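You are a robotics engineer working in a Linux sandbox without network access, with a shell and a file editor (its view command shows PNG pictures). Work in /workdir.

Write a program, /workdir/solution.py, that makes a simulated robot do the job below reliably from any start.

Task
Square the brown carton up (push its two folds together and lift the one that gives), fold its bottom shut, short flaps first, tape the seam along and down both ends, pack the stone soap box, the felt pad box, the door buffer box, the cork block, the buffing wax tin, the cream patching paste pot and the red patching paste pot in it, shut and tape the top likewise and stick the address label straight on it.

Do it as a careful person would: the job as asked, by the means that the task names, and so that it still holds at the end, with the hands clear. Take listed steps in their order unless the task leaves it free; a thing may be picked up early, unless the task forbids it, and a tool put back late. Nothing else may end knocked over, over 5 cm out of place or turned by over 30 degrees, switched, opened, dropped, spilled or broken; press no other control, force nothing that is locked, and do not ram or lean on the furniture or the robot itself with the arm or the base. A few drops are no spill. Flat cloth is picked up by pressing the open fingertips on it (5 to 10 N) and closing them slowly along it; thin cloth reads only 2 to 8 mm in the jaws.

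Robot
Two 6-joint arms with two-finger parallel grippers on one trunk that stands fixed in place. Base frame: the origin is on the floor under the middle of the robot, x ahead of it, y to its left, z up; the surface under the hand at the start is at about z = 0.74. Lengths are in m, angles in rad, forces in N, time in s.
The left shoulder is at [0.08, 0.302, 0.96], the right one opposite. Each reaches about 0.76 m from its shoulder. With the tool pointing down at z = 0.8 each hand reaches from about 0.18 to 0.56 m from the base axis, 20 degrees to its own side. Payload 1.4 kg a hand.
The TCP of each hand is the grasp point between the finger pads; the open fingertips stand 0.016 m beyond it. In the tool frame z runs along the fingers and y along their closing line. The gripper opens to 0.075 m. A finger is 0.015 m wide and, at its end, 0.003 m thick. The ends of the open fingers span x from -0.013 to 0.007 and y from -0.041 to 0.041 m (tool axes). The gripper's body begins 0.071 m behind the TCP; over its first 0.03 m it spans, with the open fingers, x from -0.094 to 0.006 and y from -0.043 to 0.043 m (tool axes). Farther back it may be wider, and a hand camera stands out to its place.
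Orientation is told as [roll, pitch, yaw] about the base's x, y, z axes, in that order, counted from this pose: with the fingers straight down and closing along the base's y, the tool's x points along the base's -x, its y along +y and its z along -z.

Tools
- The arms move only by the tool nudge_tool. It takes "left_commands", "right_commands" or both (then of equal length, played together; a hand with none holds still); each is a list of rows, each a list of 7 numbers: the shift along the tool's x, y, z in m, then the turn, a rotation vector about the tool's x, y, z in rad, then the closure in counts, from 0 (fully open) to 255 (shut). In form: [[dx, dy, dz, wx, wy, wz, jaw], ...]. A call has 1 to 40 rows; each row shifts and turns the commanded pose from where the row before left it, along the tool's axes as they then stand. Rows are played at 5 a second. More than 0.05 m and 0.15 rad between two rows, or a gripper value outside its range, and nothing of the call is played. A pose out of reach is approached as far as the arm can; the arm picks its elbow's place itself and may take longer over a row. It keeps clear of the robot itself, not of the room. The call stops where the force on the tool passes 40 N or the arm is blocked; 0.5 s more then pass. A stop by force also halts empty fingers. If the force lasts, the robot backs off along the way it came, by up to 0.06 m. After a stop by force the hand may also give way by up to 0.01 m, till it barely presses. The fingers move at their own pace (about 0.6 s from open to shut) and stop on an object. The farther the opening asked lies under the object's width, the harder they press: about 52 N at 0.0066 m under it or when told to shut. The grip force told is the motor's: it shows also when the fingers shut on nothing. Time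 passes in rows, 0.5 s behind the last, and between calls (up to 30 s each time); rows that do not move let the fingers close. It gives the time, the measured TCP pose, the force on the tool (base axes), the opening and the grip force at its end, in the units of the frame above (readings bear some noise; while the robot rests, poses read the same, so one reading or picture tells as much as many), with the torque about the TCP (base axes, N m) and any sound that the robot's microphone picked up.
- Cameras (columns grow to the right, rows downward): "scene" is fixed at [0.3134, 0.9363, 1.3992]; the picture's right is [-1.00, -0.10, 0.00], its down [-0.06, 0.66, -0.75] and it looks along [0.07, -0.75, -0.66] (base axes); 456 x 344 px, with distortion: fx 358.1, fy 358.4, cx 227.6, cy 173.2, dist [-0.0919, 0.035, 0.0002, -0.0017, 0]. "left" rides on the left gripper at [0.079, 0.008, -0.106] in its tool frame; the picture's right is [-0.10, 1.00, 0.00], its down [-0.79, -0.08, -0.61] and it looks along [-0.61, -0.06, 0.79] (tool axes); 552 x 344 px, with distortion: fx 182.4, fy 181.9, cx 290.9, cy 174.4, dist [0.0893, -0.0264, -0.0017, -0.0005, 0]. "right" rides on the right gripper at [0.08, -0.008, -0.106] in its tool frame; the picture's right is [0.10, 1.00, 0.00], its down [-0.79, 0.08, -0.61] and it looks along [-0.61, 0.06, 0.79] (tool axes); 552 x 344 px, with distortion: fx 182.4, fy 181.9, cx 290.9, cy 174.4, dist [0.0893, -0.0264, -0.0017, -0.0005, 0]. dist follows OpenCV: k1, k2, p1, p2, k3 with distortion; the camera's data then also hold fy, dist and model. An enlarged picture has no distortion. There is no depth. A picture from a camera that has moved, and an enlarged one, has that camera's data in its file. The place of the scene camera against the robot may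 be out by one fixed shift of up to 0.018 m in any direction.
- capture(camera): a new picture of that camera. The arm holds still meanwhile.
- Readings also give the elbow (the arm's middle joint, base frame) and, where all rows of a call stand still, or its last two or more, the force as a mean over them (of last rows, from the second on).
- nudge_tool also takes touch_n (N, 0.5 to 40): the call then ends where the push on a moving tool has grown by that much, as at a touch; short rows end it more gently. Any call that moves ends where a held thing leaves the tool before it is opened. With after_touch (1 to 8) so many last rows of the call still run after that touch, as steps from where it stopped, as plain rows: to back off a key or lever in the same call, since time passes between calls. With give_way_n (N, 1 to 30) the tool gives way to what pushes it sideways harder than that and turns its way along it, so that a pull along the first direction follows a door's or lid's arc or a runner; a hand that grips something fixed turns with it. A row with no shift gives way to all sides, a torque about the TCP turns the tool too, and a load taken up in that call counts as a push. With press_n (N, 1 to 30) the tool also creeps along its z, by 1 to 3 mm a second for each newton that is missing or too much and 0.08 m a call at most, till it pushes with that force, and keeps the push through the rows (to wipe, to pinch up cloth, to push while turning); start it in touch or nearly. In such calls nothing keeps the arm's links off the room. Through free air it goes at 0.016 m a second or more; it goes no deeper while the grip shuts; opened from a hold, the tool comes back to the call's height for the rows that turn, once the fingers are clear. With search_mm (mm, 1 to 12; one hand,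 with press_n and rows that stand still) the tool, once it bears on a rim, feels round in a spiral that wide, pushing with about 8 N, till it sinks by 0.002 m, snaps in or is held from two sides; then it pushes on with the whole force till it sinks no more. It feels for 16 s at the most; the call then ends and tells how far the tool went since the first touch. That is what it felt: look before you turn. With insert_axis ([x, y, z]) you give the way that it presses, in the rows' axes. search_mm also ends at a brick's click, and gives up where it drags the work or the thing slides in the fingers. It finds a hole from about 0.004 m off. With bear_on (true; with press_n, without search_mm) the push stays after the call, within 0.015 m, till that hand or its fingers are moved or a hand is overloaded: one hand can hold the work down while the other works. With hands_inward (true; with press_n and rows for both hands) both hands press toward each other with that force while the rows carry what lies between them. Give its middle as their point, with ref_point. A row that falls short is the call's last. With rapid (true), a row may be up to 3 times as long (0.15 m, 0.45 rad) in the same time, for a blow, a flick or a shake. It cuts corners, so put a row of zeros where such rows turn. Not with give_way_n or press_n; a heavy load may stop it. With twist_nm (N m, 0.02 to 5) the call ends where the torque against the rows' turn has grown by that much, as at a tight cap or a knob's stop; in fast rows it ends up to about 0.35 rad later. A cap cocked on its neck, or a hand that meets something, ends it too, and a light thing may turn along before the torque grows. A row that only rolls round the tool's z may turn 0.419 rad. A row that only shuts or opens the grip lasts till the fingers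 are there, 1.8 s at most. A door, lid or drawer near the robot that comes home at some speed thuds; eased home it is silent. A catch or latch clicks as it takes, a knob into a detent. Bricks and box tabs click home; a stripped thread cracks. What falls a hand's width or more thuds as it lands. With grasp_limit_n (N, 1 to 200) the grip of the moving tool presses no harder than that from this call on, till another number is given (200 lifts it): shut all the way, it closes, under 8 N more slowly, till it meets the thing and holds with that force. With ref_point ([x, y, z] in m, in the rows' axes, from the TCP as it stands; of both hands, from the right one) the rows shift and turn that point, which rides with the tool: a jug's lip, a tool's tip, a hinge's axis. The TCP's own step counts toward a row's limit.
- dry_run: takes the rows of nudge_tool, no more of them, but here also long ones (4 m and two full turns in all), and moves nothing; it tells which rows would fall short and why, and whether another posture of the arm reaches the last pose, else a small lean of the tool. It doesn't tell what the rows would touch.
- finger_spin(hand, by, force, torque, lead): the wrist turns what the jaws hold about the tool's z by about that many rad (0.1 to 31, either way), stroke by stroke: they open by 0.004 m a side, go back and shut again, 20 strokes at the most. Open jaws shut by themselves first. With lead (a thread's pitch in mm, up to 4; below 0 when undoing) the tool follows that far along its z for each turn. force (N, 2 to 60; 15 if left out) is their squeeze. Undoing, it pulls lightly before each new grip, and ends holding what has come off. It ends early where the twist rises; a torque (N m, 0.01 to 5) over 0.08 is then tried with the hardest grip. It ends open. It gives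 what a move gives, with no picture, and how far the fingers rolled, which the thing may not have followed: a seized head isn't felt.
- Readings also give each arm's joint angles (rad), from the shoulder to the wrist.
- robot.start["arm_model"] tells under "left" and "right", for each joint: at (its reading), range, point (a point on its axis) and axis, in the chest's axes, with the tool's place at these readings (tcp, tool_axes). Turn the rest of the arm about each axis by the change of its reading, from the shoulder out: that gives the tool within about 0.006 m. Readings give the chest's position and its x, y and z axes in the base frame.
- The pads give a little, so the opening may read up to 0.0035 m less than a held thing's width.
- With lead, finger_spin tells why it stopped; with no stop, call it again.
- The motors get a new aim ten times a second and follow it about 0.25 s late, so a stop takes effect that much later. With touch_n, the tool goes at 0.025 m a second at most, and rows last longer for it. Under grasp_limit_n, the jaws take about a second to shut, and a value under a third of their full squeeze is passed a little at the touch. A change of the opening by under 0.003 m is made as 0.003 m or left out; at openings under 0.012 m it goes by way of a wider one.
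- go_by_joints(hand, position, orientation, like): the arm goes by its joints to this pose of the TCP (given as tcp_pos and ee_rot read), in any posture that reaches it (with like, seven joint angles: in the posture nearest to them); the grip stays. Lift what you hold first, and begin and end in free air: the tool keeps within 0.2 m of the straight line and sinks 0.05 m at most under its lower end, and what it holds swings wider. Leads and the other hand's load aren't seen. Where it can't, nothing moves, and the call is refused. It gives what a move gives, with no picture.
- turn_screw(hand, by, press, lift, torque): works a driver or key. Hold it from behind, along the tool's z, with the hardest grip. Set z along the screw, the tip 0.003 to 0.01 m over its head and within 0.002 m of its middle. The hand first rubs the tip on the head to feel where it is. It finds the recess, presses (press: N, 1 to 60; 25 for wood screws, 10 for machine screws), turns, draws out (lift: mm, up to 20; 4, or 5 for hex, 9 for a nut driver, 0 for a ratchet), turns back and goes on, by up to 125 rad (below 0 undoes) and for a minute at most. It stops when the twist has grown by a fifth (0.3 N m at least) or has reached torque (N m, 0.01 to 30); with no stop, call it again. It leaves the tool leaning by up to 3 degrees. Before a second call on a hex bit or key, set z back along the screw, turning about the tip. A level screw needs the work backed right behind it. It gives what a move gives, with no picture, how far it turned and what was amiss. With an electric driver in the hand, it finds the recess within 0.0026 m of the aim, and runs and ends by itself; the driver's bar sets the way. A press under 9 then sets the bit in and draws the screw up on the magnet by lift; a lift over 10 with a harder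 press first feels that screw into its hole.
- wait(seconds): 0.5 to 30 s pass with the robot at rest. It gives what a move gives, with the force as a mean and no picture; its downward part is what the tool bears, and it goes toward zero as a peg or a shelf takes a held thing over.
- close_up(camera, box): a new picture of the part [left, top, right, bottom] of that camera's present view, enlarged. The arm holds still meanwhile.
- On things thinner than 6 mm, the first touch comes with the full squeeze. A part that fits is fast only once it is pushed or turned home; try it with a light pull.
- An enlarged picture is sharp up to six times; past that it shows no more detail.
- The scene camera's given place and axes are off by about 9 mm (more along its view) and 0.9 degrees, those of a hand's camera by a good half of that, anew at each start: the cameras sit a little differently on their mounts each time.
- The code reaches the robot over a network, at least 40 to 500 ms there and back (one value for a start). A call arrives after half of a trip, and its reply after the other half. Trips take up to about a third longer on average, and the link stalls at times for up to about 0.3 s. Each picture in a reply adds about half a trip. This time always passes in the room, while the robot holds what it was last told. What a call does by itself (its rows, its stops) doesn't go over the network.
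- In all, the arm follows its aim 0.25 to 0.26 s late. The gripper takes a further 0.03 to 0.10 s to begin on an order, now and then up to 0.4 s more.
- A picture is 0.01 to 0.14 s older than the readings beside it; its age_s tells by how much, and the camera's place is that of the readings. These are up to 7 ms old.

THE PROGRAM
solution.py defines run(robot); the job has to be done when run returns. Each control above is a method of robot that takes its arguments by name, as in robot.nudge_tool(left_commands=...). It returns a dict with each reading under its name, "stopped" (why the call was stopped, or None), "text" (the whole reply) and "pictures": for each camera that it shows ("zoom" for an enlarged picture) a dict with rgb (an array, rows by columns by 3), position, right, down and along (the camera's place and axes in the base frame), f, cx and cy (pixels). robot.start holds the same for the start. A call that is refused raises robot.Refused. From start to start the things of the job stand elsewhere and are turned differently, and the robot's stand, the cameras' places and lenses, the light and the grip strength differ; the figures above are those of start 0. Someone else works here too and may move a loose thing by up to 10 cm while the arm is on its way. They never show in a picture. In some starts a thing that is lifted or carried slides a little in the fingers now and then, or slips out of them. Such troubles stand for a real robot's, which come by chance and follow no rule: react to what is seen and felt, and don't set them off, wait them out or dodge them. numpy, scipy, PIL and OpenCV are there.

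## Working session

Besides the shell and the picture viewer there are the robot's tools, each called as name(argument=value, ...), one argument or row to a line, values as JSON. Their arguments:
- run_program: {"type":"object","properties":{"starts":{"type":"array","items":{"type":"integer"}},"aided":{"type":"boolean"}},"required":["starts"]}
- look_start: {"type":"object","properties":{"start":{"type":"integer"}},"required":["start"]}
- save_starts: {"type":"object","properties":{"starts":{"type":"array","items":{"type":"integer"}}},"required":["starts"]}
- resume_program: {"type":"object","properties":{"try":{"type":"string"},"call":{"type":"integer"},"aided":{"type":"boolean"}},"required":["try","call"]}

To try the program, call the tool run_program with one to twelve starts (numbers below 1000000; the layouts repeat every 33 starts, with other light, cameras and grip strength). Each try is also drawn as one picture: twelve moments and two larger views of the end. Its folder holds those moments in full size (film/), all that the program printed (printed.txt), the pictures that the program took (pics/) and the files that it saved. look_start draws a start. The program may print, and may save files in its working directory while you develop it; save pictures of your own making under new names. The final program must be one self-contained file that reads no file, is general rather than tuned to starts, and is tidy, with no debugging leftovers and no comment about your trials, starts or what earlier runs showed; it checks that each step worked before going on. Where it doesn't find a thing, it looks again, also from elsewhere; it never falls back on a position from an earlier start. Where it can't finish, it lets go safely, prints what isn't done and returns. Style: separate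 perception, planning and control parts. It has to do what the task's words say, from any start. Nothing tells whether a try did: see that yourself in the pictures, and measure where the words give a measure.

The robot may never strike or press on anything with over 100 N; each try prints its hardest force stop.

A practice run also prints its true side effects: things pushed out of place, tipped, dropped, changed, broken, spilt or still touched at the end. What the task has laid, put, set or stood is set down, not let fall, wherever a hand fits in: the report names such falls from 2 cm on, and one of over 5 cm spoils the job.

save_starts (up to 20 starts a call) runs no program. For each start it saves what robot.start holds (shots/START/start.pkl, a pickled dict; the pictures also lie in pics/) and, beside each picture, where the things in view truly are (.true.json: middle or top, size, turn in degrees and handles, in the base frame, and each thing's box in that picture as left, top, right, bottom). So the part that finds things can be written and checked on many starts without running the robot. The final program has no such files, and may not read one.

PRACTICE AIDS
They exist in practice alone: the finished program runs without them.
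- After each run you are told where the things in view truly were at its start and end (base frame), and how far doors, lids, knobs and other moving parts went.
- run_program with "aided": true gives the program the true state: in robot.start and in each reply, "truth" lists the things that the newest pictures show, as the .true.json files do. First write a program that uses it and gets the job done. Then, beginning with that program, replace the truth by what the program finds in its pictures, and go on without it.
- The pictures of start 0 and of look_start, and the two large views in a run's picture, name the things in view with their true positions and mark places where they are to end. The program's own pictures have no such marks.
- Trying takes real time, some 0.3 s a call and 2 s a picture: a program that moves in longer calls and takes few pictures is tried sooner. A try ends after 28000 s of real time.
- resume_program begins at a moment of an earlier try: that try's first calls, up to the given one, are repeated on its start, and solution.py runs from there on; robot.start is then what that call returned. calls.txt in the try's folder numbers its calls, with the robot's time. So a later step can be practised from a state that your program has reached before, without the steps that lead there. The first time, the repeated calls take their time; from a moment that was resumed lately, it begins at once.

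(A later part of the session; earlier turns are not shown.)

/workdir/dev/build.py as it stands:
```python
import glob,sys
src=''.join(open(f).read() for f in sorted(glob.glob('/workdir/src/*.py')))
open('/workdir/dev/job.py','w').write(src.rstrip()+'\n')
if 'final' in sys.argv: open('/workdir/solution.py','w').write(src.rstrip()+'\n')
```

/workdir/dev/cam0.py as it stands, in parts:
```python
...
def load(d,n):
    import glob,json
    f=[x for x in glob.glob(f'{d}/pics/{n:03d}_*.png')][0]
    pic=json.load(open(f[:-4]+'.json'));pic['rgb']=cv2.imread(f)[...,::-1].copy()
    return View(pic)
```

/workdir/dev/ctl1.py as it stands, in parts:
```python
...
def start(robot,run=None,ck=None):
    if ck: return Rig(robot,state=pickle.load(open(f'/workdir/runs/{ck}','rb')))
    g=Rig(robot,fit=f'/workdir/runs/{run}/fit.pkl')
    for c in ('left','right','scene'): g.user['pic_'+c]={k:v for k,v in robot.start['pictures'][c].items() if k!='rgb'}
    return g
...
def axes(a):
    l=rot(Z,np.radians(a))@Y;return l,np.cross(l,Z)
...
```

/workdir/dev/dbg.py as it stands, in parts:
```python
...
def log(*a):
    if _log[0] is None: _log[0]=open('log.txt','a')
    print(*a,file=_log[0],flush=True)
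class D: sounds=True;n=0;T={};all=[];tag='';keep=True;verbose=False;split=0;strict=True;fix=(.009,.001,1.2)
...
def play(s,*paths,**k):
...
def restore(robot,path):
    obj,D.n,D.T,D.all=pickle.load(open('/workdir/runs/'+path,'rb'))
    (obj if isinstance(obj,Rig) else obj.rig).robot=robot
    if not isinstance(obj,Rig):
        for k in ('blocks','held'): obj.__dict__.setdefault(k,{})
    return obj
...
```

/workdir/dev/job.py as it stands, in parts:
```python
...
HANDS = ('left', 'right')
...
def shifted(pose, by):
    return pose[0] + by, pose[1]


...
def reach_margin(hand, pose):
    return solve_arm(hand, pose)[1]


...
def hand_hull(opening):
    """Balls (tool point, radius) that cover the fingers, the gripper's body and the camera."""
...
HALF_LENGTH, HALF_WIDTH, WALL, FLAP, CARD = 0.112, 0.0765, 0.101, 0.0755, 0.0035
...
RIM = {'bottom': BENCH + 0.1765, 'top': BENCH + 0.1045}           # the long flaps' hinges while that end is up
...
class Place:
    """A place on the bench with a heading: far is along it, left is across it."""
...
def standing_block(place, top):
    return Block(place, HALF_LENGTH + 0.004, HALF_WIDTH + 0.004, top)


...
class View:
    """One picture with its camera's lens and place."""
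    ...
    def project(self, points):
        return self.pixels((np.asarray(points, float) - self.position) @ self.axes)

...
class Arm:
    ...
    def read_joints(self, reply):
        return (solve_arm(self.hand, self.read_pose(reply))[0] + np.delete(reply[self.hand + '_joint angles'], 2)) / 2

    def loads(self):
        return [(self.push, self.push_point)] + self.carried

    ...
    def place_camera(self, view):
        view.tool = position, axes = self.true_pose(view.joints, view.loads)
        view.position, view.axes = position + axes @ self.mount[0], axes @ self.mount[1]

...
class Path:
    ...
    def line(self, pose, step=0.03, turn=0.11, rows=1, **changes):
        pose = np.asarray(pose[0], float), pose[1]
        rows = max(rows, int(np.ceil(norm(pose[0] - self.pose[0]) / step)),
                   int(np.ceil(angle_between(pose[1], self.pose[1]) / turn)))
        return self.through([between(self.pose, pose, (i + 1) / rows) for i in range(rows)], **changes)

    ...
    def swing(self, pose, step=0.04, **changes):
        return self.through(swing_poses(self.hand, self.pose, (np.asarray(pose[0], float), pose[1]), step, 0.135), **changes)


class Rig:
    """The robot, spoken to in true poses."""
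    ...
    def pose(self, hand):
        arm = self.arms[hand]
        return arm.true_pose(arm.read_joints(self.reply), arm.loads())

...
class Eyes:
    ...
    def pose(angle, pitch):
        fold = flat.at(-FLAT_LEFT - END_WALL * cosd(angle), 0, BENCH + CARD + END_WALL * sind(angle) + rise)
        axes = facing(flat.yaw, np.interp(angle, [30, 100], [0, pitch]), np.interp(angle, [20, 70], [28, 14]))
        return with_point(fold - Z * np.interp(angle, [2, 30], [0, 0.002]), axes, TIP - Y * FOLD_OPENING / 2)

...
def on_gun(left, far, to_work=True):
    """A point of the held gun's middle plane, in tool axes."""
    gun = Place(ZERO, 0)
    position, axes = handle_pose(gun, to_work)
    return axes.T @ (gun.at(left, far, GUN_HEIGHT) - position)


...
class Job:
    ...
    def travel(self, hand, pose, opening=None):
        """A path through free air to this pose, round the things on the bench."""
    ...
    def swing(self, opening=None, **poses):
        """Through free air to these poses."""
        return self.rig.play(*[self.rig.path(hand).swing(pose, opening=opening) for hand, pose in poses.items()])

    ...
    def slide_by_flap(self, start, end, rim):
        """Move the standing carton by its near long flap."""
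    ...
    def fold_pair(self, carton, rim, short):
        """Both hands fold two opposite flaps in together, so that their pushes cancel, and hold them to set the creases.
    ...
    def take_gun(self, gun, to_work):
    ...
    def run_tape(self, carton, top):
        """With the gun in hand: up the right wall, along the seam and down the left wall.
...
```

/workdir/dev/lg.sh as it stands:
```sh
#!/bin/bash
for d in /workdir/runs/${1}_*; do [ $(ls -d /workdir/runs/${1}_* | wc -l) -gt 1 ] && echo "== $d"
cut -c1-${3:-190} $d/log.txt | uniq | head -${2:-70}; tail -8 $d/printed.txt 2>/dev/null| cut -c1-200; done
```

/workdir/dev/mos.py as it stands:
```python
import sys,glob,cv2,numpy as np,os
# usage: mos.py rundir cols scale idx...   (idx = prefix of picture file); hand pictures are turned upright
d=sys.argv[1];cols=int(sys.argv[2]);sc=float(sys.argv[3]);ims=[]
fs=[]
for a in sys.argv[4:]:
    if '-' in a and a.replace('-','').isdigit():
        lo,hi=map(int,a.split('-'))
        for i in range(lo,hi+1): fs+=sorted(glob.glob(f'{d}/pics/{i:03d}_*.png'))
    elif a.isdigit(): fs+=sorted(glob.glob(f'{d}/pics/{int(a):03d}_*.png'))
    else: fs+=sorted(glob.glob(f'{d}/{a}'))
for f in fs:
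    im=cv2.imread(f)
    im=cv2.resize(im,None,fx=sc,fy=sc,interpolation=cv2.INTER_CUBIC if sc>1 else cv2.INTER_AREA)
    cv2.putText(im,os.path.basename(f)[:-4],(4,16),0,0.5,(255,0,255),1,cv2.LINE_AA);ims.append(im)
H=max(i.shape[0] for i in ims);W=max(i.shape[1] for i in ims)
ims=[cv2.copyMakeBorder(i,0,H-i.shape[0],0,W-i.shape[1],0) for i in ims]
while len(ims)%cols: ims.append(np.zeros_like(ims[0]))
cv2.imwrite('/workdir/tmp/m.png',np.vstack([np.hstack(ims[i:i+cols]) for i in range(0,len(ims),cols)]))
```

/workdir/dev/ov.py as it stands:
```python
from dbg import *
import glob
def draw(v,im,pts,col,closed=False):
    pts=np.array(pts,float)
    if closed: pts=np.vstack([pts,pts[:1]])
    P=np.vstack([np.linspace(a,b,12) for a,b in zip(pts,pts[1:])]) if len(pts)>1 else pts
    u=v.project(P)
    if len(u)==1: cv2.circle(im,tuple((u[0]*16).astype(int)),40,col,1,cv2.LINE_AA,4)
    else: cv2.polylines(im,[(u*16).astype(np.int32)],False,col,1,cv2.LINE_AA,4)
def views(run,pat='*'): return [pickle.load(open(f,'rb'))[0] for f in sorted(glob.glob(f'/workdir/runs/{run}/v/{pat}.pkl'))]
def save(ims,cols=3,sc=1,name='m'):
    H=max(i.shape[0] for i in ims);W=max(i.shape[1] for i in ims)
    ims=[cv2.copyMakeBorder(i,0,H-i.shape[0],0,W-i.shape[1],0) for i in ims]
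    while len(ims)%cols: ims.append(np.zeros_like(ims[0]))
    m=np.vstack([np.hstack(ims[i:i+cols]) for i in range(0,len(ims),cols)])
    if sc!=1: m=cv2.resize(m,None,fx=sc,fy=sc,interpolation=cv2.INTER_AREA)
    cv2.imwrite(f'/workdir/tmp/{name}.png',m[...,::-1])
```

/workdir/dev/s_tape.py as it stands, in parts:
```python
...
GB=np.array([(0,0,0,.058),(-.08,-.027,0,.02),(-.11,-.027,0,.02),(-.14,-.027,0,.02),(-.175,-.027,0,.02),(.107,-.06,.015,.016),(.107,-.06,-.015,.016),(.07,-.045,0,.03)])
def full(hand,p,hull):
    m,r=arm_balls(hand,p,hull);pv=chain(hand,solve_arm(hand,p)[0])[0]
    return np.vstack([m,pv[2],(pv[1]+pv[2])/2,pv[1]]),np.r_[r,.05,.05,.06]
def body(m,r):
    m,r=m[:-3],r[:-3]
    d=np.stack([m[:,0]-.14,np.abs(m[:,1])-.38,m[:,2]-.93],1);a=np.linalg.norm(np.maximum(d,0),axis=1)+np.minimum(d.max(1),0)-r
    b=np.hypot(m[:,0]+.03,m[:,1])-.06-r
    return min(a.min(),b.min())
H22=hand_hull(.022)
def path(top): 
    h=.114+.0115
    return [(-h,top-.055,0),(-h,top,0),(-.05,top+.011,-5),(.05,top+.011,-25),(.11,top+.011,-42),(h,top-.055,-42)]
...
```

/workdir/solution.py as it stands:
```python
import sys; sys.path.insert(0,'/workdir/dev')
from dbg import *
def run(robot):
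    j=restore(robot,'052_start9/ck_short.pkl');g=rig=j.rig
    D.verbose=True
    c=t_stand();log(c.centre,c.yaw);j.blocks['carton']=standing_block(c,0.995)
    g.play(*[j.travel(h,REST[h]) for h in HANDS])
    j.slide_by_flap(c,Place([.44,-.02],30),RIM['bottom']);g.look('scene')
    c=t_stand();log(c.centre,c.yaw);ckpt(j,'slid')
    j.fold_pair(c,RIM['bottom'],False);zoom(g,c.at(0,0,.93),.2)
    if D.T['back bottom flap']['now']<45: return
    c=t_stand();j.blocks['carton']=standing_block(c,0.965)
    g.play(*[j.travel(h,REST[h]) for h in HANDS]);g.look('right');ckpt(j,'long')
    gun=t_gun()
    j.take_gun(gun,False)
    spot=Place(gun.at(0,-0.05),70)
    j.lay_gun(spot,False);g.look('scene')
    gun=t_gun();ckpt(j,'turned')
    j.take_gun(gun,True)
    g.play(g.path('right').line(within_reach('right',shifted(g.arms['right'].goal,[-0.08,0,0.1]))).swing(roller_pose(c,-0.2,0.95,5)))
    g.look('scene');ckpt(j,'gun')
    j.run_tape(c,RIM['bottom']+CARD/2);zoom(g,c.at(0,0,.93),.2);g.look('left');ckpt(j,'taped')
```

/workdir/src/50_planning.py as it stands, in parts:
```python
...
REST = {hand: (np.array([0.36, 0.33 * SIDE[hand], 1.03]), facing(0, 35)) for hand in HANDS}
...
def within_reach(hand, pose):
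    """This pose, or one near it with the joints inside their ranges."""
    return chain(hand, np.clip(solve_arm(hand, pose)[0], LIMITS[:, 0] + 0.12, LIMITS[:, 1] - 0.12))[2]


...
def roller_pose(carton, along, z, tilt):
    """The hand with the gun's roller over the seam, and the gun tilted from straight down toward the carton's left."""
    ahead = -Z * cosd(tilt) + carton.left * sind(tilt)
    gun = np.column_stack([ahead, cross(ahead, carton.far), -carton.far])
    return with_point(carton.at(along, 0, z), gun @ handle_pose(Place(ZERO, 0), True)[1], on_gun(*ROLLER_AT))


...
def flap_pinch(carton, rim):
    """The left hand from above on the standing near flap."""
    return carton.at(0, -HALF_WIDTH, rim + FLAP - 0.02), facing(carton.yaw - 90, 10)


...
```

View /workdir/tmp/m.png

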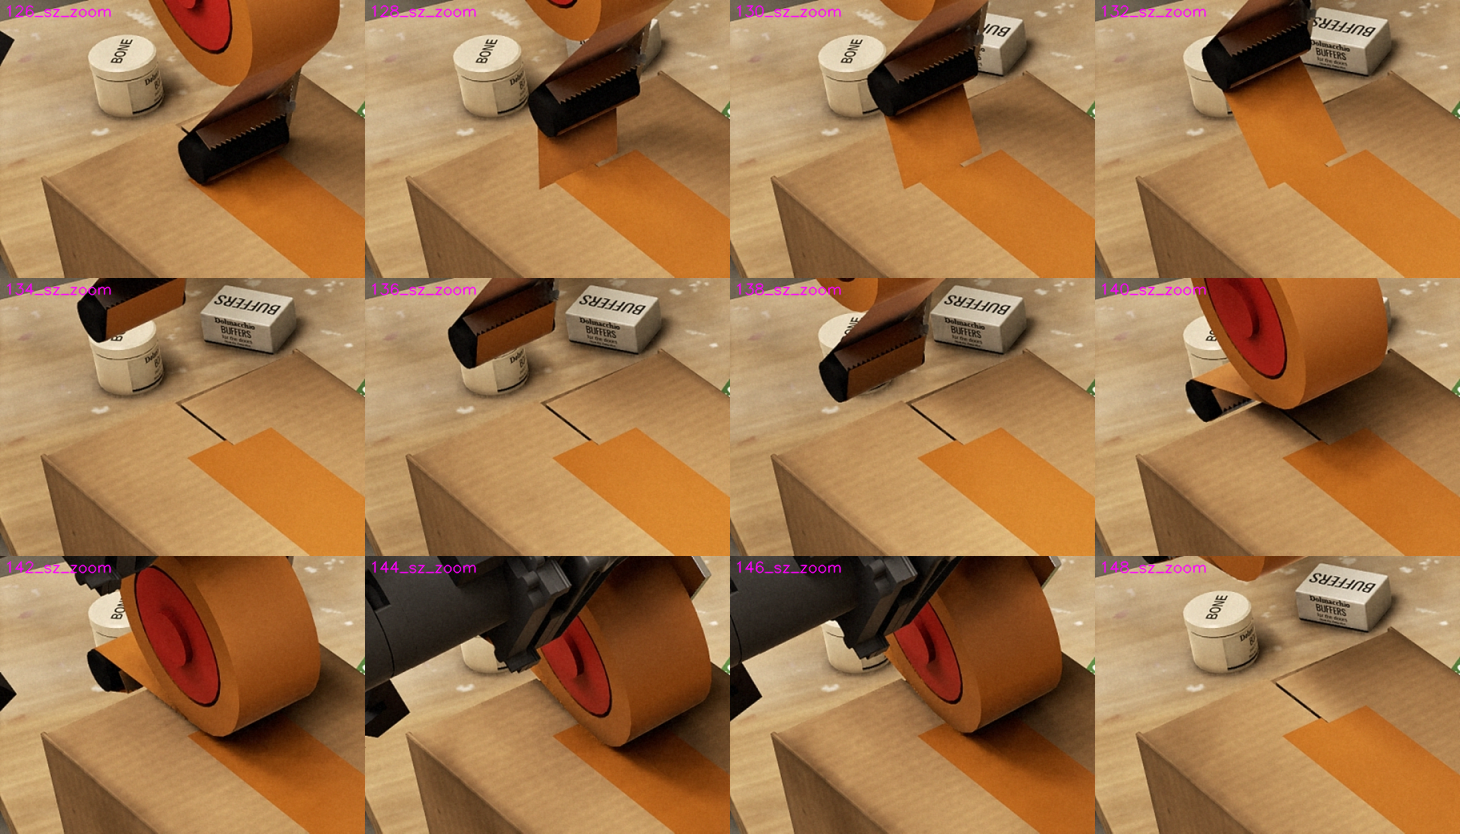

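```bash
cd /workdir; cat > dev/dry.py <<'EOF'
from dbg import *
import dbg
from s_tape import full,body
class Dry: out=[];quiet=False
def dplay(s,*paths,**k):
    fr=sys._getframe(1);n=max(len(p.rows) for p in paths);o=''
    cur={h:s.arms[h] for h in HANDS};hh=9;bd=9
    for i in range(n):
        for p in paths:
            a=s.arms[p.hand];a.goal,a.opening,a.push=p.rows[min(i,len(p.rows)-1)]
        b=[full(h,cur[h].goal,hand_hull(cur[h].opening)) for h in HANDS]
        hh=min(hh,(cdist(b[0][0],b[1][0])-b[0][1][:,None]-b[1][1]).min());bd=min(bd,*[body(m[:-2],r[:-2]) for m,r in b])
    ms=[min(reach_margin(p.hand,r[0]) for r in p.rows) for p in paths]
    if not Dry.quiet or min(ms)<.03 or hh<.01 or bd<0: print(f'{fr.f_code.co_name}:{fr.f_lineno} rows {n}',*[f'{p.hand[0]} {m:.2f}' for p,m in zip(paths,ms)],'hands %.3f body %.3f'%(hh,bd),'  <<<' if min(ms)<.03 or hh<.01 or bd<0 else '')
    return True
Rig.play=dplay;Rig.pose=lambda s,h:s.arms[h].goal;Rig.wait=lambda s,t:None;Rig.look=lambda *a,**k:None
def dry(path='052_start9/ck_short.pkl'):
    j=restore(None,path)
    for h in HANDS: j.rig.arms[h].goal=REST[h]
    return j
EOF
sed -i 's/facing(carton.yaw - 90, 10)/facing(carton.yaw - 90, 30)/' src/50_planning.py; python3 dev/build.py; cd dev; python3 - <<'EOF'
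from dry import *
for rim in RIM.values():
    j=dry();g=j.rig;Dry.quiet=True
    c=Place([.42,0],10);j.blocks['carton']=standing_block(c,rim+FLAP)
    e=Place([.44,-.02],30)
    j.slide_by_flap(c,e,rim);j.fold_pair(e,rim,False);j.blocks['carton']=standing_block(e,rim+.05)
    g.play(*[j.travel(h,REST[h]) for h in HANDS])
    j.take_gun(Place([.49,-.37],70),True)
    g.play(g.path('right').line(within_reach('right',shifted(g.arms['right'].goal,[-0.08,0,0.1]))).swing(roller_pose(e,-0.2,0.95,5)))
    Dry.quiet=False
    j.run_tape(e,rim+CARD/2)
EOF
```

```text
run_tape:1165 rows 8 l 0.60 r 0.96 hands 0.178 body 0.151 
run_tape:1168 rows 10 l 0.66 hands 0.177 body 0.183 
roll:1160 rows 6 r 0.92 hands 0.154 body 0.183 
roll:1160 rows 6 r 0.94 hands 0.156 body 0.183 
roll:1160 rows 2 r 1.07 hands 0.165 body 0.183 
roll:1160 rows 1 r 1.10 hands 0.166 body 0.183 
roll:1160 rows 1 r 1.11 hands 0.167 body 0.183 
roll:1160 rows 1 r 1.13 hands 0.169 body 0.183 
roll:1160 rows 1 r 1.14 hands 0.170 body 0.183 
roll:1160 rows 1 r 1.16 hands 0.171 body 0.183 
roll:1160 rows 1 r 1.17 hands 0.172 body 0.183 
roll:1160 rows 1 r 1.19 hands 0.174 body 0.183 
roll:1160 rows 1 r 1.20 hands 0.175 body 0.183 
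roll:1160 rows 1 r 1.22 hands 0.176 body 0.183 
roll:1160 rows 1 r 1.22 hands 0.178 body 0.183 
roll:1160 rows 15 r 1.17 hands 0.102 body 0.183 
run_tape:1178 rows 24 l 0.24 hands 0.102 body 0.183 
roll:1160 rows 31 r 0.73 hands 0.052 body 0.101 
roll:1160 rows 3 r 0.70 hands 0.036 body 0.097 
roll:1160 rows 8 r 0.67 hands 0.018 body 0.094 
roll:1160 rows 2 r 0.68 hands 0.019 body 0.094 
roll:1160 rows 6 r 0.68 hands 0.019 body 0.094 
roll:1160 rows 3 r 0.66 hands 0.023 body 0.093 
run_tape:1188 rows 16 r 0.68 hands 0.024 body 0.094 
run_tape:1190 rows 8 l 0.23 hands 0.260 body 0.194 
run_tape:1165 rows 8 l 0.70 r 0.79 hands 0.178 body 0.139 
run_tape:1168 rows 9 l 0.99 hands 0.177 body 0.172 
roll:1160 rows 6 r 0.75 hands 0.154 body 0.172 
roll:1160 rows 6 r 0.76 hands 0.156 body 0.172 
roll:1160 rows 2 r 0.85 hands 0.165 body 0.172 
roll:1160 rows 1 r 0.87 hands 0.166 body 0.172 
roll:1160 rows 1 r 0.88 hands 0.167 body 0.172 
roll:1160 rows 1 r 0.89 hands 0.169 body 0.172 
roll:1160 rows 1 r 0.91 hands 0.170 body 0.172 
roll:1160 rows 1 r 0.92 hands 0.171 body 0.172 
roll:1160 rows 1 r 0.93 hands 0.172 body 0.172 
roll:1160 rows 1 r 0.94 hands 0.174 body 0.172 
roll:1160 rows 1 r 0.95 hands 0.175 body 0.172 
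roll:1160 rows 1 r 0.96 hands 0.176 body 0.172 
roll:1160 rows 1 r 0.98 hands 0.178 body 0.172 
roll:1160 rows 15 r 0.91 hands 0.102 body 0.172 
run_tape:1178 rows 24 l 0.24 hands 0.102 body 0.164 
roll:1160 rows 31 r 0.73 hands 0.050 body 0.101 
roll:1160 rows 3 r 0.70 hands 0.036 body 0.097 
roll:1160 rows 8 r 0.67 hands 0.026 body 0.091 
roll:1160 rows 2 r 0.68 hands 0.032 body 0.092 
roll:1160 rows 6 r 0.68 hands 0.036 body 0.078 
roll:1160 rows 3 r 0.66 hands 0.035 body 0.073 
run_tape:1188 rows 16 r 0.68 hands 0.046 body 0.077 
run_tape:1190 rows 8 l 0.23 hands 0.260 body 0.192 
```

resume_program(
  try="runs/052_start9",
  call=83,
  aided=true,
)

```text
start 9: the program ran to its end; ended at 294 s after 55 calls; force stops 0; side effects: cp gun is still touched; picture: runs/066_start9/film.png
truly, at the start (base frame, m): brown carton middle [0.498, -0.03, 0.742], turned -98.0 degrees; stone soap box middle [0.429, 0.272, 0.754], turned -140.0 degrees; brown carton inside top [0.454, -0.024, 0.818], turned -98.0 degrees; felt pad box middle [0.559, 0.254, 0.756], turned 136.0 degrees; door buffer box middle [0.51, 0.42, 0.752], turned 135.0 degrees; cork block middle [0.682, 0.232, 0.753], turned 36.0 degrees; buffing wax tin middle [0.374, 0.162, 0.755], turned 38.0 degrees; patching paste pot middle [0.417, 0.404, 0.76], turned 57.0 degrees; patching paste pot middle [0.702, 0.341, 0.76], turned -101.0 degrees; address label middle [0.611, -0.557, 0.815], turned -79.0 degrees; brown carton front bottom flap middle [0.41, -0.018, 0.742], turned to 0.0 degrees (shut 90.0, open 0.0); brown carton back bottom flap middle [0.389, -0.166, 0.751], turned to 0.0 degrees (shut 90.0, open 0.0); brown carton left bottom flap middle [0.419, 0.016,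 0.748], turned to 0.0 degrees (shut 90.0, open 0.0); brown carton back wall middle [0.477, -0.179, 0.751], turned to 178.0 degrees (shut 90.0, open 0.0); brown carton left wall middle [0.503, 0.005, 0.748], turned to 2.0 degrees (shut 90.0, open 0.0); brown carton right wall middle [0.472, -0.214, 0.744], turned to 2.0 degrees (shut 90.0, open 0.0)
truly, at the end (base frame, m): brown carton middle [0.36, -0.068, 0.866], turned -58.0 degrees; stone soap box middle [0.429, 0.272, 0.754], turned -140.0 degrees; brown carton inside top [0.425, -0.028, 0.911], turned -58.0 degrees; felt pad box middle [0.559, 0.254, 0.756], turned 136.0 degrees; door buffer box middle [0.51, 0.42, 0.752], turned 135.0 degrees; cork block middle [0.682, 0.232, 0.753], turned 36.0 degrees; buffing wax tin middle [0.372, 0.201, 0.755], turned 35.0 degrees; patching paste pot middle [0.417, 0.404, 0.76], turned 57.0 degrees; patching paste pot middle [0.702, 0.341, 0.76], turned -101.0 degrees; address label middle [0.611, -0.557, 0.815], turned -79.0 degrees; red tape gun middle [0.454, -0.073, 1.145], turned -23.0 degrees; brown carton left bottom flap middle [0.387, 0.031, 0.912], turned to 91.6 degrees (shut 90.0, open 0.0); brown carton left wall middle [0.369, 0.065, 0.866], turned to 87.4 degrees (shut 90.0, open 0.0); brown carton back bottom flap middle [0.462, -0.013, 0.917], turned to 90.3 degrees (shut 90.0, open 0.0); brown carton back wall middle [0.494, 0.007, 0.866], turned to 92.6 degrees (shut 90.0, open 0.0); brown carton front bottom flap middle [0.393, -0.048, 0.917], turned to 90.3 degrees (shut 90.0, open 0.0)
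truly, parts that move: brown carton front bottom flap turns from 90 (shut) to 0 (open) degrees: 0 at the start, -0.5 to 90.4 on the way, 90.3 at the end; brown carton back bottom flap turns from 90 (shut) to 0 (open) degrees: 0 at the start, 0 to 90.3 on the way, 90.3 at the end; brown carton left bottom flap turns from 90 (shut) to 0 (open) degrees: 0 at the start, 0 to 91.8 on the way, 91.6 at the end; brown carton back wall turns from 90 (shut) to 0 (open) degrees: 178 at the start, 91.1 to 178 on the way, 92.6 at the end; brown carton left wall turns from 90 (shut) to 0 (open) degrees: 2 at the start, 2 to 88.9 on the way, 87.4 at the end; brown carton right wall turns from 90 (shut) to 0 (open) degrees: 2 at the start, 2 to 88.9 on the way, 87.4 at the end; brown carton right bottom flap turns from 90 (shut) to 0 (open) degrees: 91.6 at the start, 91.4 to 91.6 on the way, 91.4 at the end; brown carton right top flap turns from 90 (shut) to 0 (open) degrees: -0 at the start, -0 to -0 on the way, -0 at the end
```

```bash
cd /workdir; dev/lg.sh 066 100 170 | sed 's/lbf=9. //;s/rbf=9. //'; rm tmp/m.png; python3 dev/mos.py runs/066_start9 3 0.9 'v/*.png'
```

```text
[0.4186 0.0056 0.74  ] 14.650000000000006
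#84 t=172 run L[362,329,1036] e[2,-1,6] F[3,0,2] w0 R[361,-329,1031] e[1,1,1] F[2,2,3] w0 W=88.9 |[344,-13,866] y-75 t90
#85 t=175 slide_by_flap L[338,12,1026] e[1,-4,2] F[-4,4,-4] w60 W=88.9 |[344,-13,866] y-75 t90
#86 t=176 settle L[338,14,1026] e[1,-1,2] F[4,-3,2] w60 W=88.9 |[344,-13,866] y-75 t90
#87 t=177 settle L[337,15,1025] e[0,0,1] F[4,-3,2] w60 W=88.9 |[344,-13,866] y-75 t90
#88 t=182 slide_by_flap L[346,-14,972] e[1,0,0] F[-1,2,1] w2 W=88.9 |[343,-13,866] y-75 t90
#89 t=184 slide_by_flap L[372,-56,973] e[-1,2,1] F[-5,8,-3] w2 W=88.7 |[370,-56,867] y-60 t90
#90 t=185 settle L[374,-57,973] e[0,1,1] F[-5,7,-2] w2 W=88.6 |[370,-57,866] y-60 t90
#91 t=188 slide_by_flap L[357,-34,1020] e[-1,-2,-4] F[-1,0,-4] w30 W=88.6 |[370,-57,866] y-60 t90
[ 0.4373 -0.0205  0.74  ] 29.5
CKPT slid call 92 t 188.1
#93 t=192 fold_pair L[516,54,991] e[0,4,7] F[2,1,2] w0 R[349,-87,985] e[2,1,-3] F[1,-1,3] w0 W=88.6 |[370,-57,866] y-60 t90
#94 t=194 settle L[517,50,987] e[1,-1,3] F[0,1,3] w0 R[349,-87,986] e[1,1,-2] F[4,2,1] w0 W=88.6 |[370,-57,866] y-60 t90
#95 t=194 settle L[517,49,985] e[1,-1,1] F[-6,1,-1] w0 R[349,-87,988] e[1,1,0] F[4,2,1] w0 W=88.6 |[370,-57,866] y-60 t90
#96 t=197 fold_pair L[485,25,983] e[3,2,-10] F[13,2,4] w0 R[384,-65,988] e[0,-1,-3] F[-10,-6,0] w0 W=87.4 bbf=14 fbf=21 |[367,-60,866] y-58 t90
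#97 t=199 fold_pair L[474,18,980] e[5,2,-6] F[12,3,4] w0 R[397,-58,978] e[1,0,-5] F[-9,-5,1] w0 W=87.4 bbf=27 fbf=38 |[365,-62,866] y-58 t90
#98 t=200 fold_pair L[463,11,970] e[3,0,-6] F[10,2,6] w0 R[405,-52,969] e[0,0,-4] F[-7,-5,2] w0 W=87.4 bbf=48 fbf=51 |[365,-62,866] y-58 t90
#99 t=202 fold_pair L[439,5,935] e[-10,1,-11] F[1,0,7] w0 R[420,-43,940] e[-2,0,-7] F[-3,-1,5] w0 W=87.4 bbf=90 fbf=83 |[367,-60,866] y-58 t90
#100 t=204 fold_pair L[449,-2,934] e[6,-3,3] F[1,1,8] w0 R[422,-41,932] e[0,1,0] F[1,0,8] w0 W=87.4 bbf=90 fbf=90 |[368,-60,866] y-58 t90
#102 t=211 fold_pair L[464,9,1031] e[3,-2,-6] F[-4,2,-4] w0 R[407,-50,1038] e[2,2,5] F[0,0,-3] w0 W=87.4 bbf=52 fbf=52 |[368,-60,866] y-58 t90
#104 t=216 run L[363,329,1029] e[3,-1,0] F[5,1,4] w0 R[362,-330,1031] e[2,0,1] F[4,0,2] w0 W=87.4 fbf=52 |[368,-60,866] y-58 t90
CKPT long call 105 t 215.6
#106 t=218 take_gun R[459,-385,811] e[3,1,1] F[1,1,2] w65 W=87.4 |[368,-60,866] y-58 t90
#107 t=219 settle R[457,-385,808] e[1,1,-2] F[6,0,0] w65 W=87.4 |[368,-60,866] y-58 t90
#108 t=222 take_gun R[456,-386,764] e[0,0,-1] F[0,0,4] w22 W=87.4 |[368,-60,866] y-58 t90
#109 t=224 take_gun R[453,-385,795] e[-4,1,-10] F[0,0,-8] w22 W=87.4 |[368,-60,866] y-58 t90
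#110 t=228 lay_gun R[495,-457,765] e[2,-1,0] F[0,0,-1] w22 W=87.4 bbf=52 |[368,-60,866] y-58 t90
#111 t=231 lay_gun R[494,-457,849] e[0,-2,-6] F[0,0,-2] w65 W=87.4 bbf=52 |[368,-60,866] y-58 t90
CKPT turned call 112 t 230.7
#113 t=237 take_gun R[503,-443,808] e[-2,2,-2] F[2,0,1] w65 W=87.4 bbf=52 |[368,-60,866] y-58 t90
#114 t=238 settle R[503,-443,806] e[-2,2,-4] F[-4,2,2] w65 W=87.4 bbf=52 |[368,-60,866] y-58 t90
#115 t=239 settle R[504,-444,807] e[-2,1,-3] F[-7,4,0] w65 W=87.4 bbf=52 |[368,-60,866] y-58 t90
#116 t=242 take_gun R[504,-444,764] e[-1,1,-1] F[-4,2,3] w22 W=87.4 bbf=52 |[368,-60,866] y-58 t90
#117 t=244 take_gun R[503,-443,795] e[-3,2,-10] F[0,1,-7] w22 W=87.4 bbf=52 |[368,-60,866] y-58 t90
#118 t=250 run R[567,-233,1133] e[0,1,-5] F[-3,0,-5] w22 W=87.4 bbf=52 fbf=52 |[368,-60,866] y-58 t90
CKPT gun call 119 t 249.5
#120 t=252 run_tape L[394,43,998] e[0,-2,-4] F[-7,4,-4] w51 R[535,-178,1046] e[0,3,-10] F[6,1,-4] w22 W=87.4 bbf=52 fbf=52 |[368,-60,866] y-58 t90
#121 t=253 settle L[396,45,1001] e[1,0,-1] F[-2,0,-4] w51 R[535,-180,1057] e[0,1,1] F[7,2,-3] w22 W=87.4 bbf=52 fbf=52 |[368,-60,866] y-58 t90
#122 t=256 run_tape L[396,46,938] e[1,1,5] F[0,0,22] w50 W=87.4 bbf=90 fbf=90 |[368,-60,866] y-58 t90
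    #123 heard rip
#123 t=258 roll -119 0 -53 R[518,-153,1056] e[-2,3,1] F[9,-4,-3] w22 W=87.4 bbf=90 fbf=90 |[368,-60,866] y-58 t90
    #124 heard rip
#124 t=260 roll -118 -2 -17 R[516,-152,1092] e[-1,-1,-6] F[3,-7,-9] w22 W=87.4 bbf=90 fbf=90 |[368,-60,866] y-58 t90
    #125 heard rip
#125 t=261 roll -114 3 1 R[515,-148,1110] e[0,1,4] F[3,-4,-6] w22 W=87.4 bbf=90 fbf=90 |[368,-60,866] y-58 t90
#126 t=262 roll -67 -3 7 R[500,-124,1113] e[-16,27,3] F[0,0,-7] w22 W=87.4 bbf=90 fbf=90 |[368,-60,866] y-58 t90
    #127 heard rip, rip
#127 t=266 roll -29 -0 11 R[469,-75,1121] e[-2,-1,3] F[3,0,7] w22 W=87.4 bbf=90 fbf=90 |[368,-60,866] y-58 t90
#128 t=272 run_tape L[436,104,922] e[3,0,-3] F[2,0,17] w0 W=87.4 bbf=90 fbf=90 |[368,-60,866] y-58 t90
    #129 heard rip, rip, rip, rip, rip
#129 t=279 roll 94 -2 10 R[344,134,1103] e[0,-4,-1] F[0,-6,1] w22 W=87.4 bbf=90 fbf=90 |[368,-60,866] y-58 t90
#130 t=280 roll 100 -5 9 R[341,141,1102] e[7,-14,-1] F[0,-11,-2] w22 W=87.4 bbf=90 fbf=90 |[368,-60,867] y-58 t90
    #131 heard rip
#131 t=283 roll 101 -7 9 R[339,143,1100] e[15,-29,18] F[2,-5,2] w22 W=87.4 bbf=90 fbf=90 |[372,-57,868] y-57 t90
#132 t=284 roll 68 -21 10 R[343,131,1088] e[18,-39,5] F[0,3,-1] w22 W=87.4 bbf=90 fbf=90 |[372,-57,868] y-57 t90
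    #133 heard snap
#133 t=287 roll -21 -22 5 R[378,69,1069] e[20,-46,33] F[0,5,8] w22 W=87.4 bbf=90 fbf=90 |[372,-58,866] y-57 t90
    #134 heard rip
#134 t=288 roll 50 12 5 R[361,108,1091] e[8,-14,57] F[-1,-4,5] w22 W=87.4 bbf=90 fbf=90 |[372,-58,866] y-57 t90
    #135 heard snap
#135 t=292 run_tape R[459,-48,1190] e[4,0,0] F[-1,0,-9] w22 W=87.4 bbf=90 fbf=90 |[372,-58,867] y-57 t90
#136 t=294 run_tape L[436,163,971] e[3,1,1] F[-6,-3,0] w0 W=87.4 bbf=90 fbf=90 |[370,-59,866] y-57 t90
CKPT taped call 138 t 294.0
```

View /workdir/tmp/m.png

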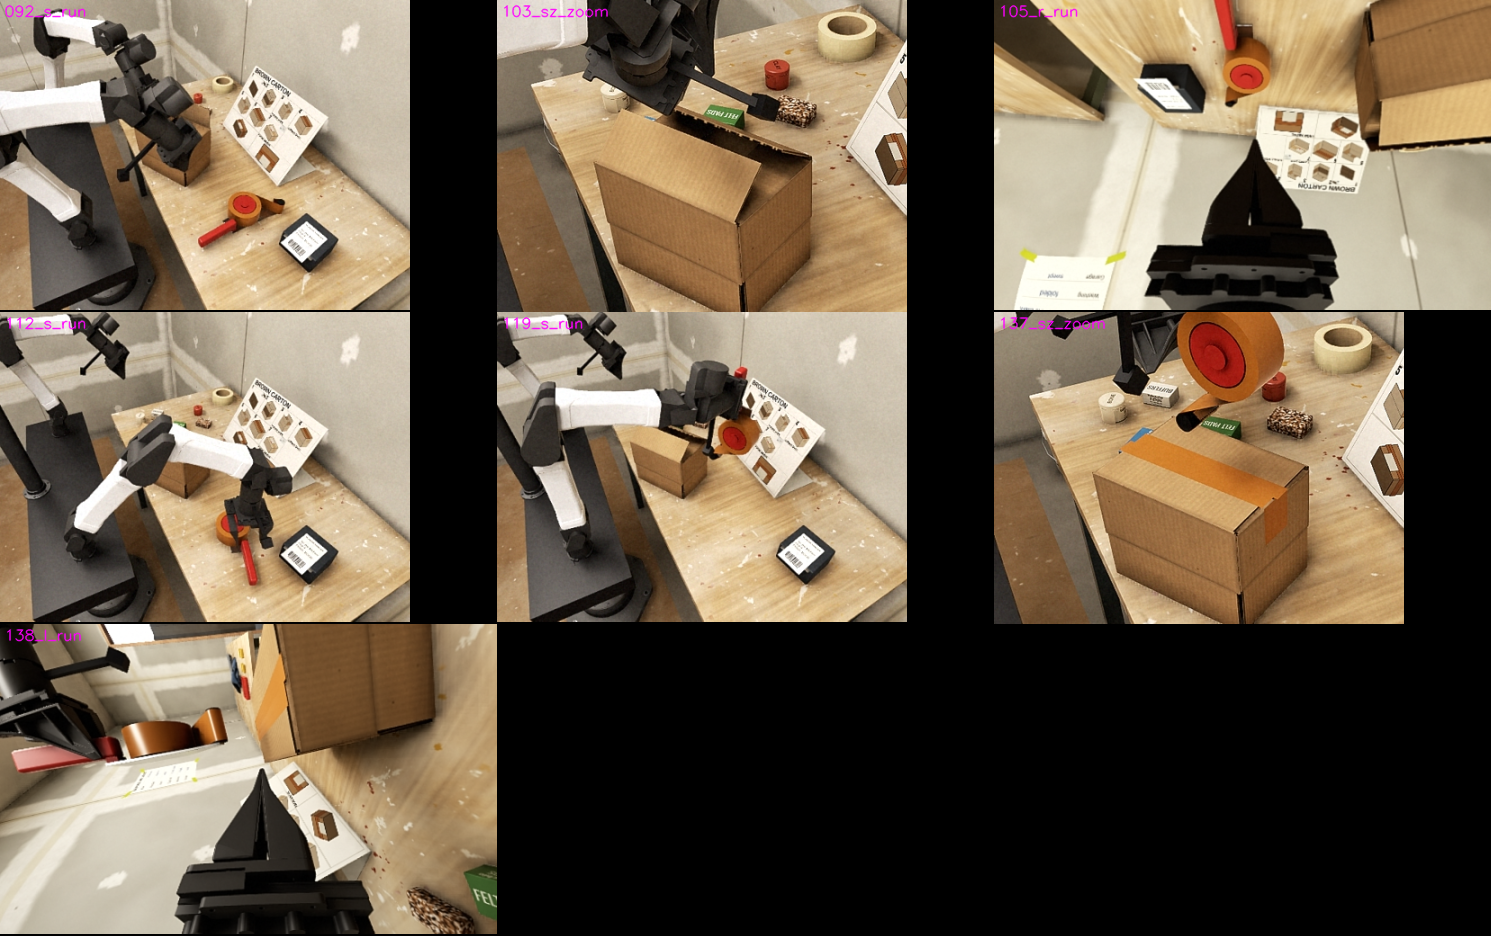

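```bash
cd /workdir; ls runs/066_start9/film; cat > solution.py <<'EOF'
import sys; sys.path.insert(0,'/workdir/dev')
from dbg import *
def run(robot):
    log(robot.start['text'])
    for cam,box in (('scene',[60,0,280,170]),('scene',[130,60,230,140]),('left',None),('right',None)):
        r=robot.capture(camera=cam) if box is None else robot.close_up(camera=cam,box=box)
        os.makedirs('v',exist_ok=True);D.n+=1
        cv2.imwrite(f'v/{D.n}.png',list(r['pictures'].values())[0]['rgb'][...,::-1])
EOF
```

```text
00_169s.png
01_182s.png
02_188s.png
03_199s.png
04_211s.png
05_224s.png
06_231s.png
07_244s.png
08_250s.png
09_266s.png
10_280s.png
11_294s.png
```

resume_program(
  try="runs/066_start9",
  call=131,
)

```text
start 9: the program ran to its end; ended at 283 s after 4 calls; force stops 0; side effects: carton back bottom is still touched; cp gun is still touched; picture: runs/067_start9/film.png
truly, at the start (base frame, m): brown carton middle [0.498, -0.03, 0.742], turned -98.0 degrees; stone soap box middle [0.429, 0.272, 0.754], turned -140.0 degrees; brown carton inside top [0.454, -0.024, 0.818], turned -98.0 degrees; felt pad box middle [0.559, 0.254, 0.756], turned 136.0 degrees; door buffer box middle [0.51, 0.42, 0.752], turned 135.0 degrees; cork block middle [0.682, 0.232, 0.753], turned 36.0 degrees; buffing wax tin middle [0.374, 0.162, 0.755], turned 38.0 degrees; patching paste pot middle [0.417, 0.404, 0.76], turned 57.0 degrees; patching paste pot middle [0.702, 0.341, 0.76], turned -101.0 degrees; address label middle [0.611, -0.557, 0.815], turned -79.0 degrees; brown carton front bottom flap middle [0.41, -0.018, 0.742], turned to 0.0 degrees (shut 90.0, open 0.0); brown carton back bottom flap middle [0.389, -0.166, 0.751],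 turned to 0.0 degrees (shut 90.0, open 0.0); brown carton left bottom flap middle [0.419, 0.016, 0.748], turned to 0.0 degrees (shut 90.0, open 0.0); brown carton back wall middle [0.477, -0.179, 0.751], turned to 178.0 degrees (shut 90.0, open 0.0); brown carton left wall middle [0.503, 0.005, 0.748], turned to 2.0 degrees (shut 90.0, open 0.0); brown carton right wall middle [0.472, -0.214, 0.744], turned to 2.0 degrees (shut 90.0, open 0.0)
truly, at the end (base frame, m): brown carton middle [0.362, -0.066, 0.868], turned -58.0 degrees; stone soap box middle [0.429, 0.272, 0.754], turned -140.0 degrees; brown carton inside top [0.427, -0.025, 0.912], turned -58.0 degrees; felt pad box middle [0.559, 0.254, 0.756], turned 136.0 degrees; door buffer box middle [0.51, 0.42, 0.752], turned 135.0 degrees; cork block middle [0.682, 0.232, 0.753], turned 36.0 degrees; patching paste pot middle [0.417, 0.404, 0.76], turned 57.0 degrees; patching paste pot middle [0.702, 0.341, 0.76], turned -101.0 degrees; address label middle [0.611, -0.557, 0.815], turned -79.0 degrees; brown carton left bottom flap middle [0.388, 0.034, 0.912], turned to 91.6 degrees (shut 90.0, open 0.0); red tape gun middle [0.35, 0.092, 1.073], turned -63.0 degrees; brown carton left wall middle [0.37, 0.067, 0.866], turned to 87.4 degrees (shut 90.0, open 0.0); brown carton back bottom flap middle [0.463, -0.01, 0.918], turned to 90.3 degrees (shut 90.0, open 0.0); brown carton back wall middle [0.496, 0.009, 0.868], turned to 92.6 degrees (shut 90.0, open 0.0); brown carton front bottom flap middle [0.394, -0.045, 0.918], turned to 90.4 degrees (shut 90.0, open 0.0); brown carton left top flap middle [0.37, 0.066, 0.781], turned to -0.0 degrees (shut 90.0, open 0.0)
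truly, parts that move: brown carton front bottom flap turns from 90 (shut) to 0 (open) degrees: 0 at the start, -0.5 to 90.4 on the way, 90.4 at the end; brown carton back bottom flap turns from 90 (shut) to 0 (open) degrees: 0 at the start, 0 to 90.3 on the way, 90.3 at the end; brown carton left bottom flap turns from 90 (shut) to 0 (open) degrees: 0 at the start, 0 to 91.8 on the way, 91.6 at the end; brown carton back wall turns from 90 (shut) to 0 (open) degrees: 178 at the start, 91.1 to 178 on the way, 92.6 at the end; brown carton left wall turns from 90 (shut) to 0 (open) degrees: 2 at the start, 2 to 88.9 on the way, 87.4 at the end; brown carton right wall turns from 90 (shut) to 0 (open) degrees: 2 at the start, 2 to 88.9 on the way, 87.4 at the end; brown carton right bottom flap turns from 90 (shut) to 0 (open) degrees: 91.6 at the start, 91.4 to 91.6 on the way, 91.4 at the end; brown carton right top flap turns from 90 (shut) to 0 (open) degrees: -0 at the start, -0 to -0 on the way, -0 at the end
```

```bash
cd /workdir; dev/lg.sh 067 100 170; rm tmp/m.png; python3 dev/mos.py runs/067_start9 2 1.3 'v/*.png'
```

```text
clock: 282.6
left_tcp_pos: [0.4279, 0.099, 0.9215]
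left_ee_rot: [-1.319, 0.054, -0.01]
left_wrist_force: [0.4, -0.8, 16.1]
left_moment: [-0.11, -0.12, 0.02]
left_gripper_width: 0.0
left_grasp_force: 39.6
left_joint angles: [0.098, 0.674, 0.0, 1.702, 0.49, 0.262, 0.342]
left_elbow: [0.244, 0.2821, 1.166]
right_tcp_pos: [0.3399, 0.1286, 1.0983]
right_ee_rot: [-1.375, -0.848, 1.689]
right_wrist_force: [1.5, -4.1, 1.1]
right_moment: [-0.09, 0.21, 0.07]
right_gripper_width: 0.0219
right_grasp_force: 52.3
right_joint angles: [1.295, 0.344, 0.0, 1.616, -0.145, 2.585, -0.503]
right_elbow: [0.0901, -0.195, 1.208]
right joints allow a turn about the tool's z of: [2.443, 0.0]
the left forearm leant on something, up to 6 N
chest position: [-0.0005, 0.0001, 0.9602]
chest axes: [[1.0, 0.0, 0.0002], [0.0, 1.0, 0.0001], [-0.0002, -0.0001, 1.0]]
heard: rip
```

View /workdir/tmp/m.png

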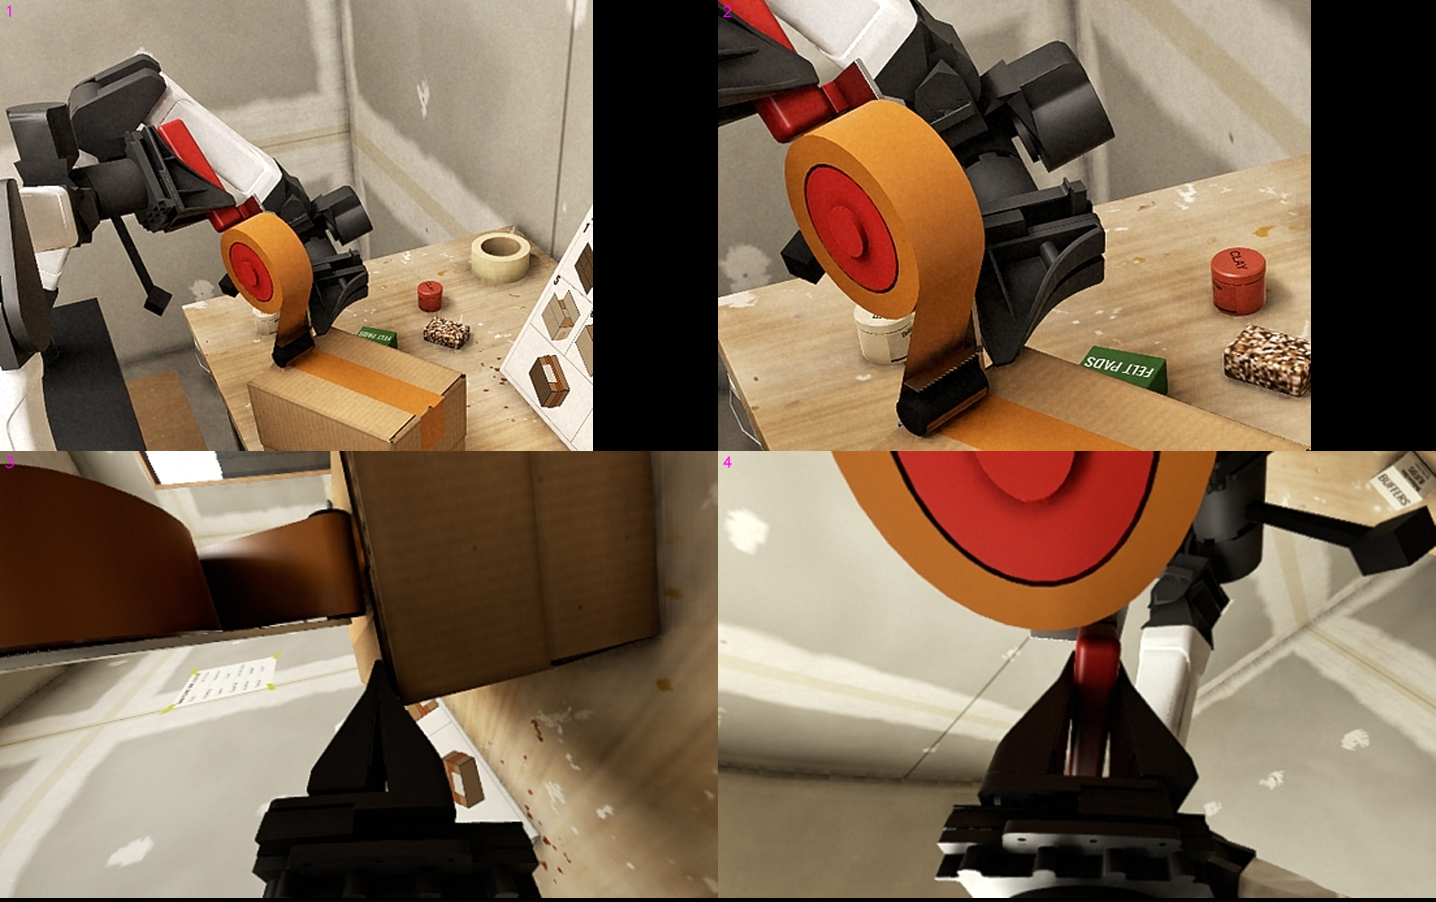

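```bash
cd /workdir/dev; ls ../runs/067_start9/pics; python3 - <<'EOF'
from ov import *
from s_tape import *
j=restore(None,'066_start9/ck_taped.pkl');g=j.rig
rep={'left_tcp_pos':[0.4279, 0.099, 0.9215],'left_ee_rot':[-1.319, 0.054, -0.01],'left_joint angles':[0.098, 0.674, 0.0, 1.702, 0.49, 0.262, 0.342],
'right_tcp_pos':[0.3399, 0.1286, 1.0983],'right_ee_rot':[-1.375, -0.848, 1.689],'right_joint angles':[1.295, 0.344, 0.0, 1.616, -0.145, 2.585, -0.503]}
g.reply=rep
P={h:g.pose(h) for h in HANDS}
L=full('left',P['left'],hand_hull(0));Rr=full('right',P['right'],H22)
p,R=P['right'];G=np.array([p+R@on_gun(w,u) for u,w,_,r in GB]),GB[:,3]
for nm,B in(('hand',Rr),('gun',G)):
    d=cdist(L[0],B[0])-L[1][:,None]-B[1];i,k=np.unravel_index(d.argmin(),d.shape);print(nm,d.min().round(3),i,L[0][i].round(3),k,B[0][k].round(3))
ims=[]
for f in sorted(glob.glob('/workdir/runs/067_start9/pics/*.json')):
    if 'true' in f: continue
    d=json.load(open(f));d['rgb']=cv2.imread(f[:-5]+'.png')[...,::-1]
    v=View(d,'x')
    if 'left' in f: continue
    if 'right' in f:
        a=g.arms['right'];v.joints,v.loads=a.read_joints(rep),a.loads();a.place_camera(v)
    im=cv2.resize(v.rgb,None,fx=1.6,fy=1.6,interpolation=cv2.INTER_CUBIC)
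    for B,col in((L,(0,255,0)),(Rr,(0,255,255)),(G,(255,0,255))):
        if 'right' in f and B is Rr: continue
        for m,r in zip(*B):
            z=(m-v.position)@v.axes[:,2]
            if z>.03 and r>.0139: cv2.circle(im,tuple((v.project(m)*1.6).astype(int)),int(r/z*v.lens[0,0]*1.6),col,1,cv2.LINE_AA)
    ims.append(im)
save([ims[0],ims[-1]],2)
EOF
```

```text
168_zoom.json
168_zoom.png
169_zoom.json
169_zoom.png
170_left.json
170_left.png
171_right.json
171_right.png
hand 0.034 26 [0.243 0.286 1.167] 21 [0.246 0.189 1.156]
gun 0.038 25 [0.314 0.28  1.122] 4 [0.312 0.189 1.171]
```

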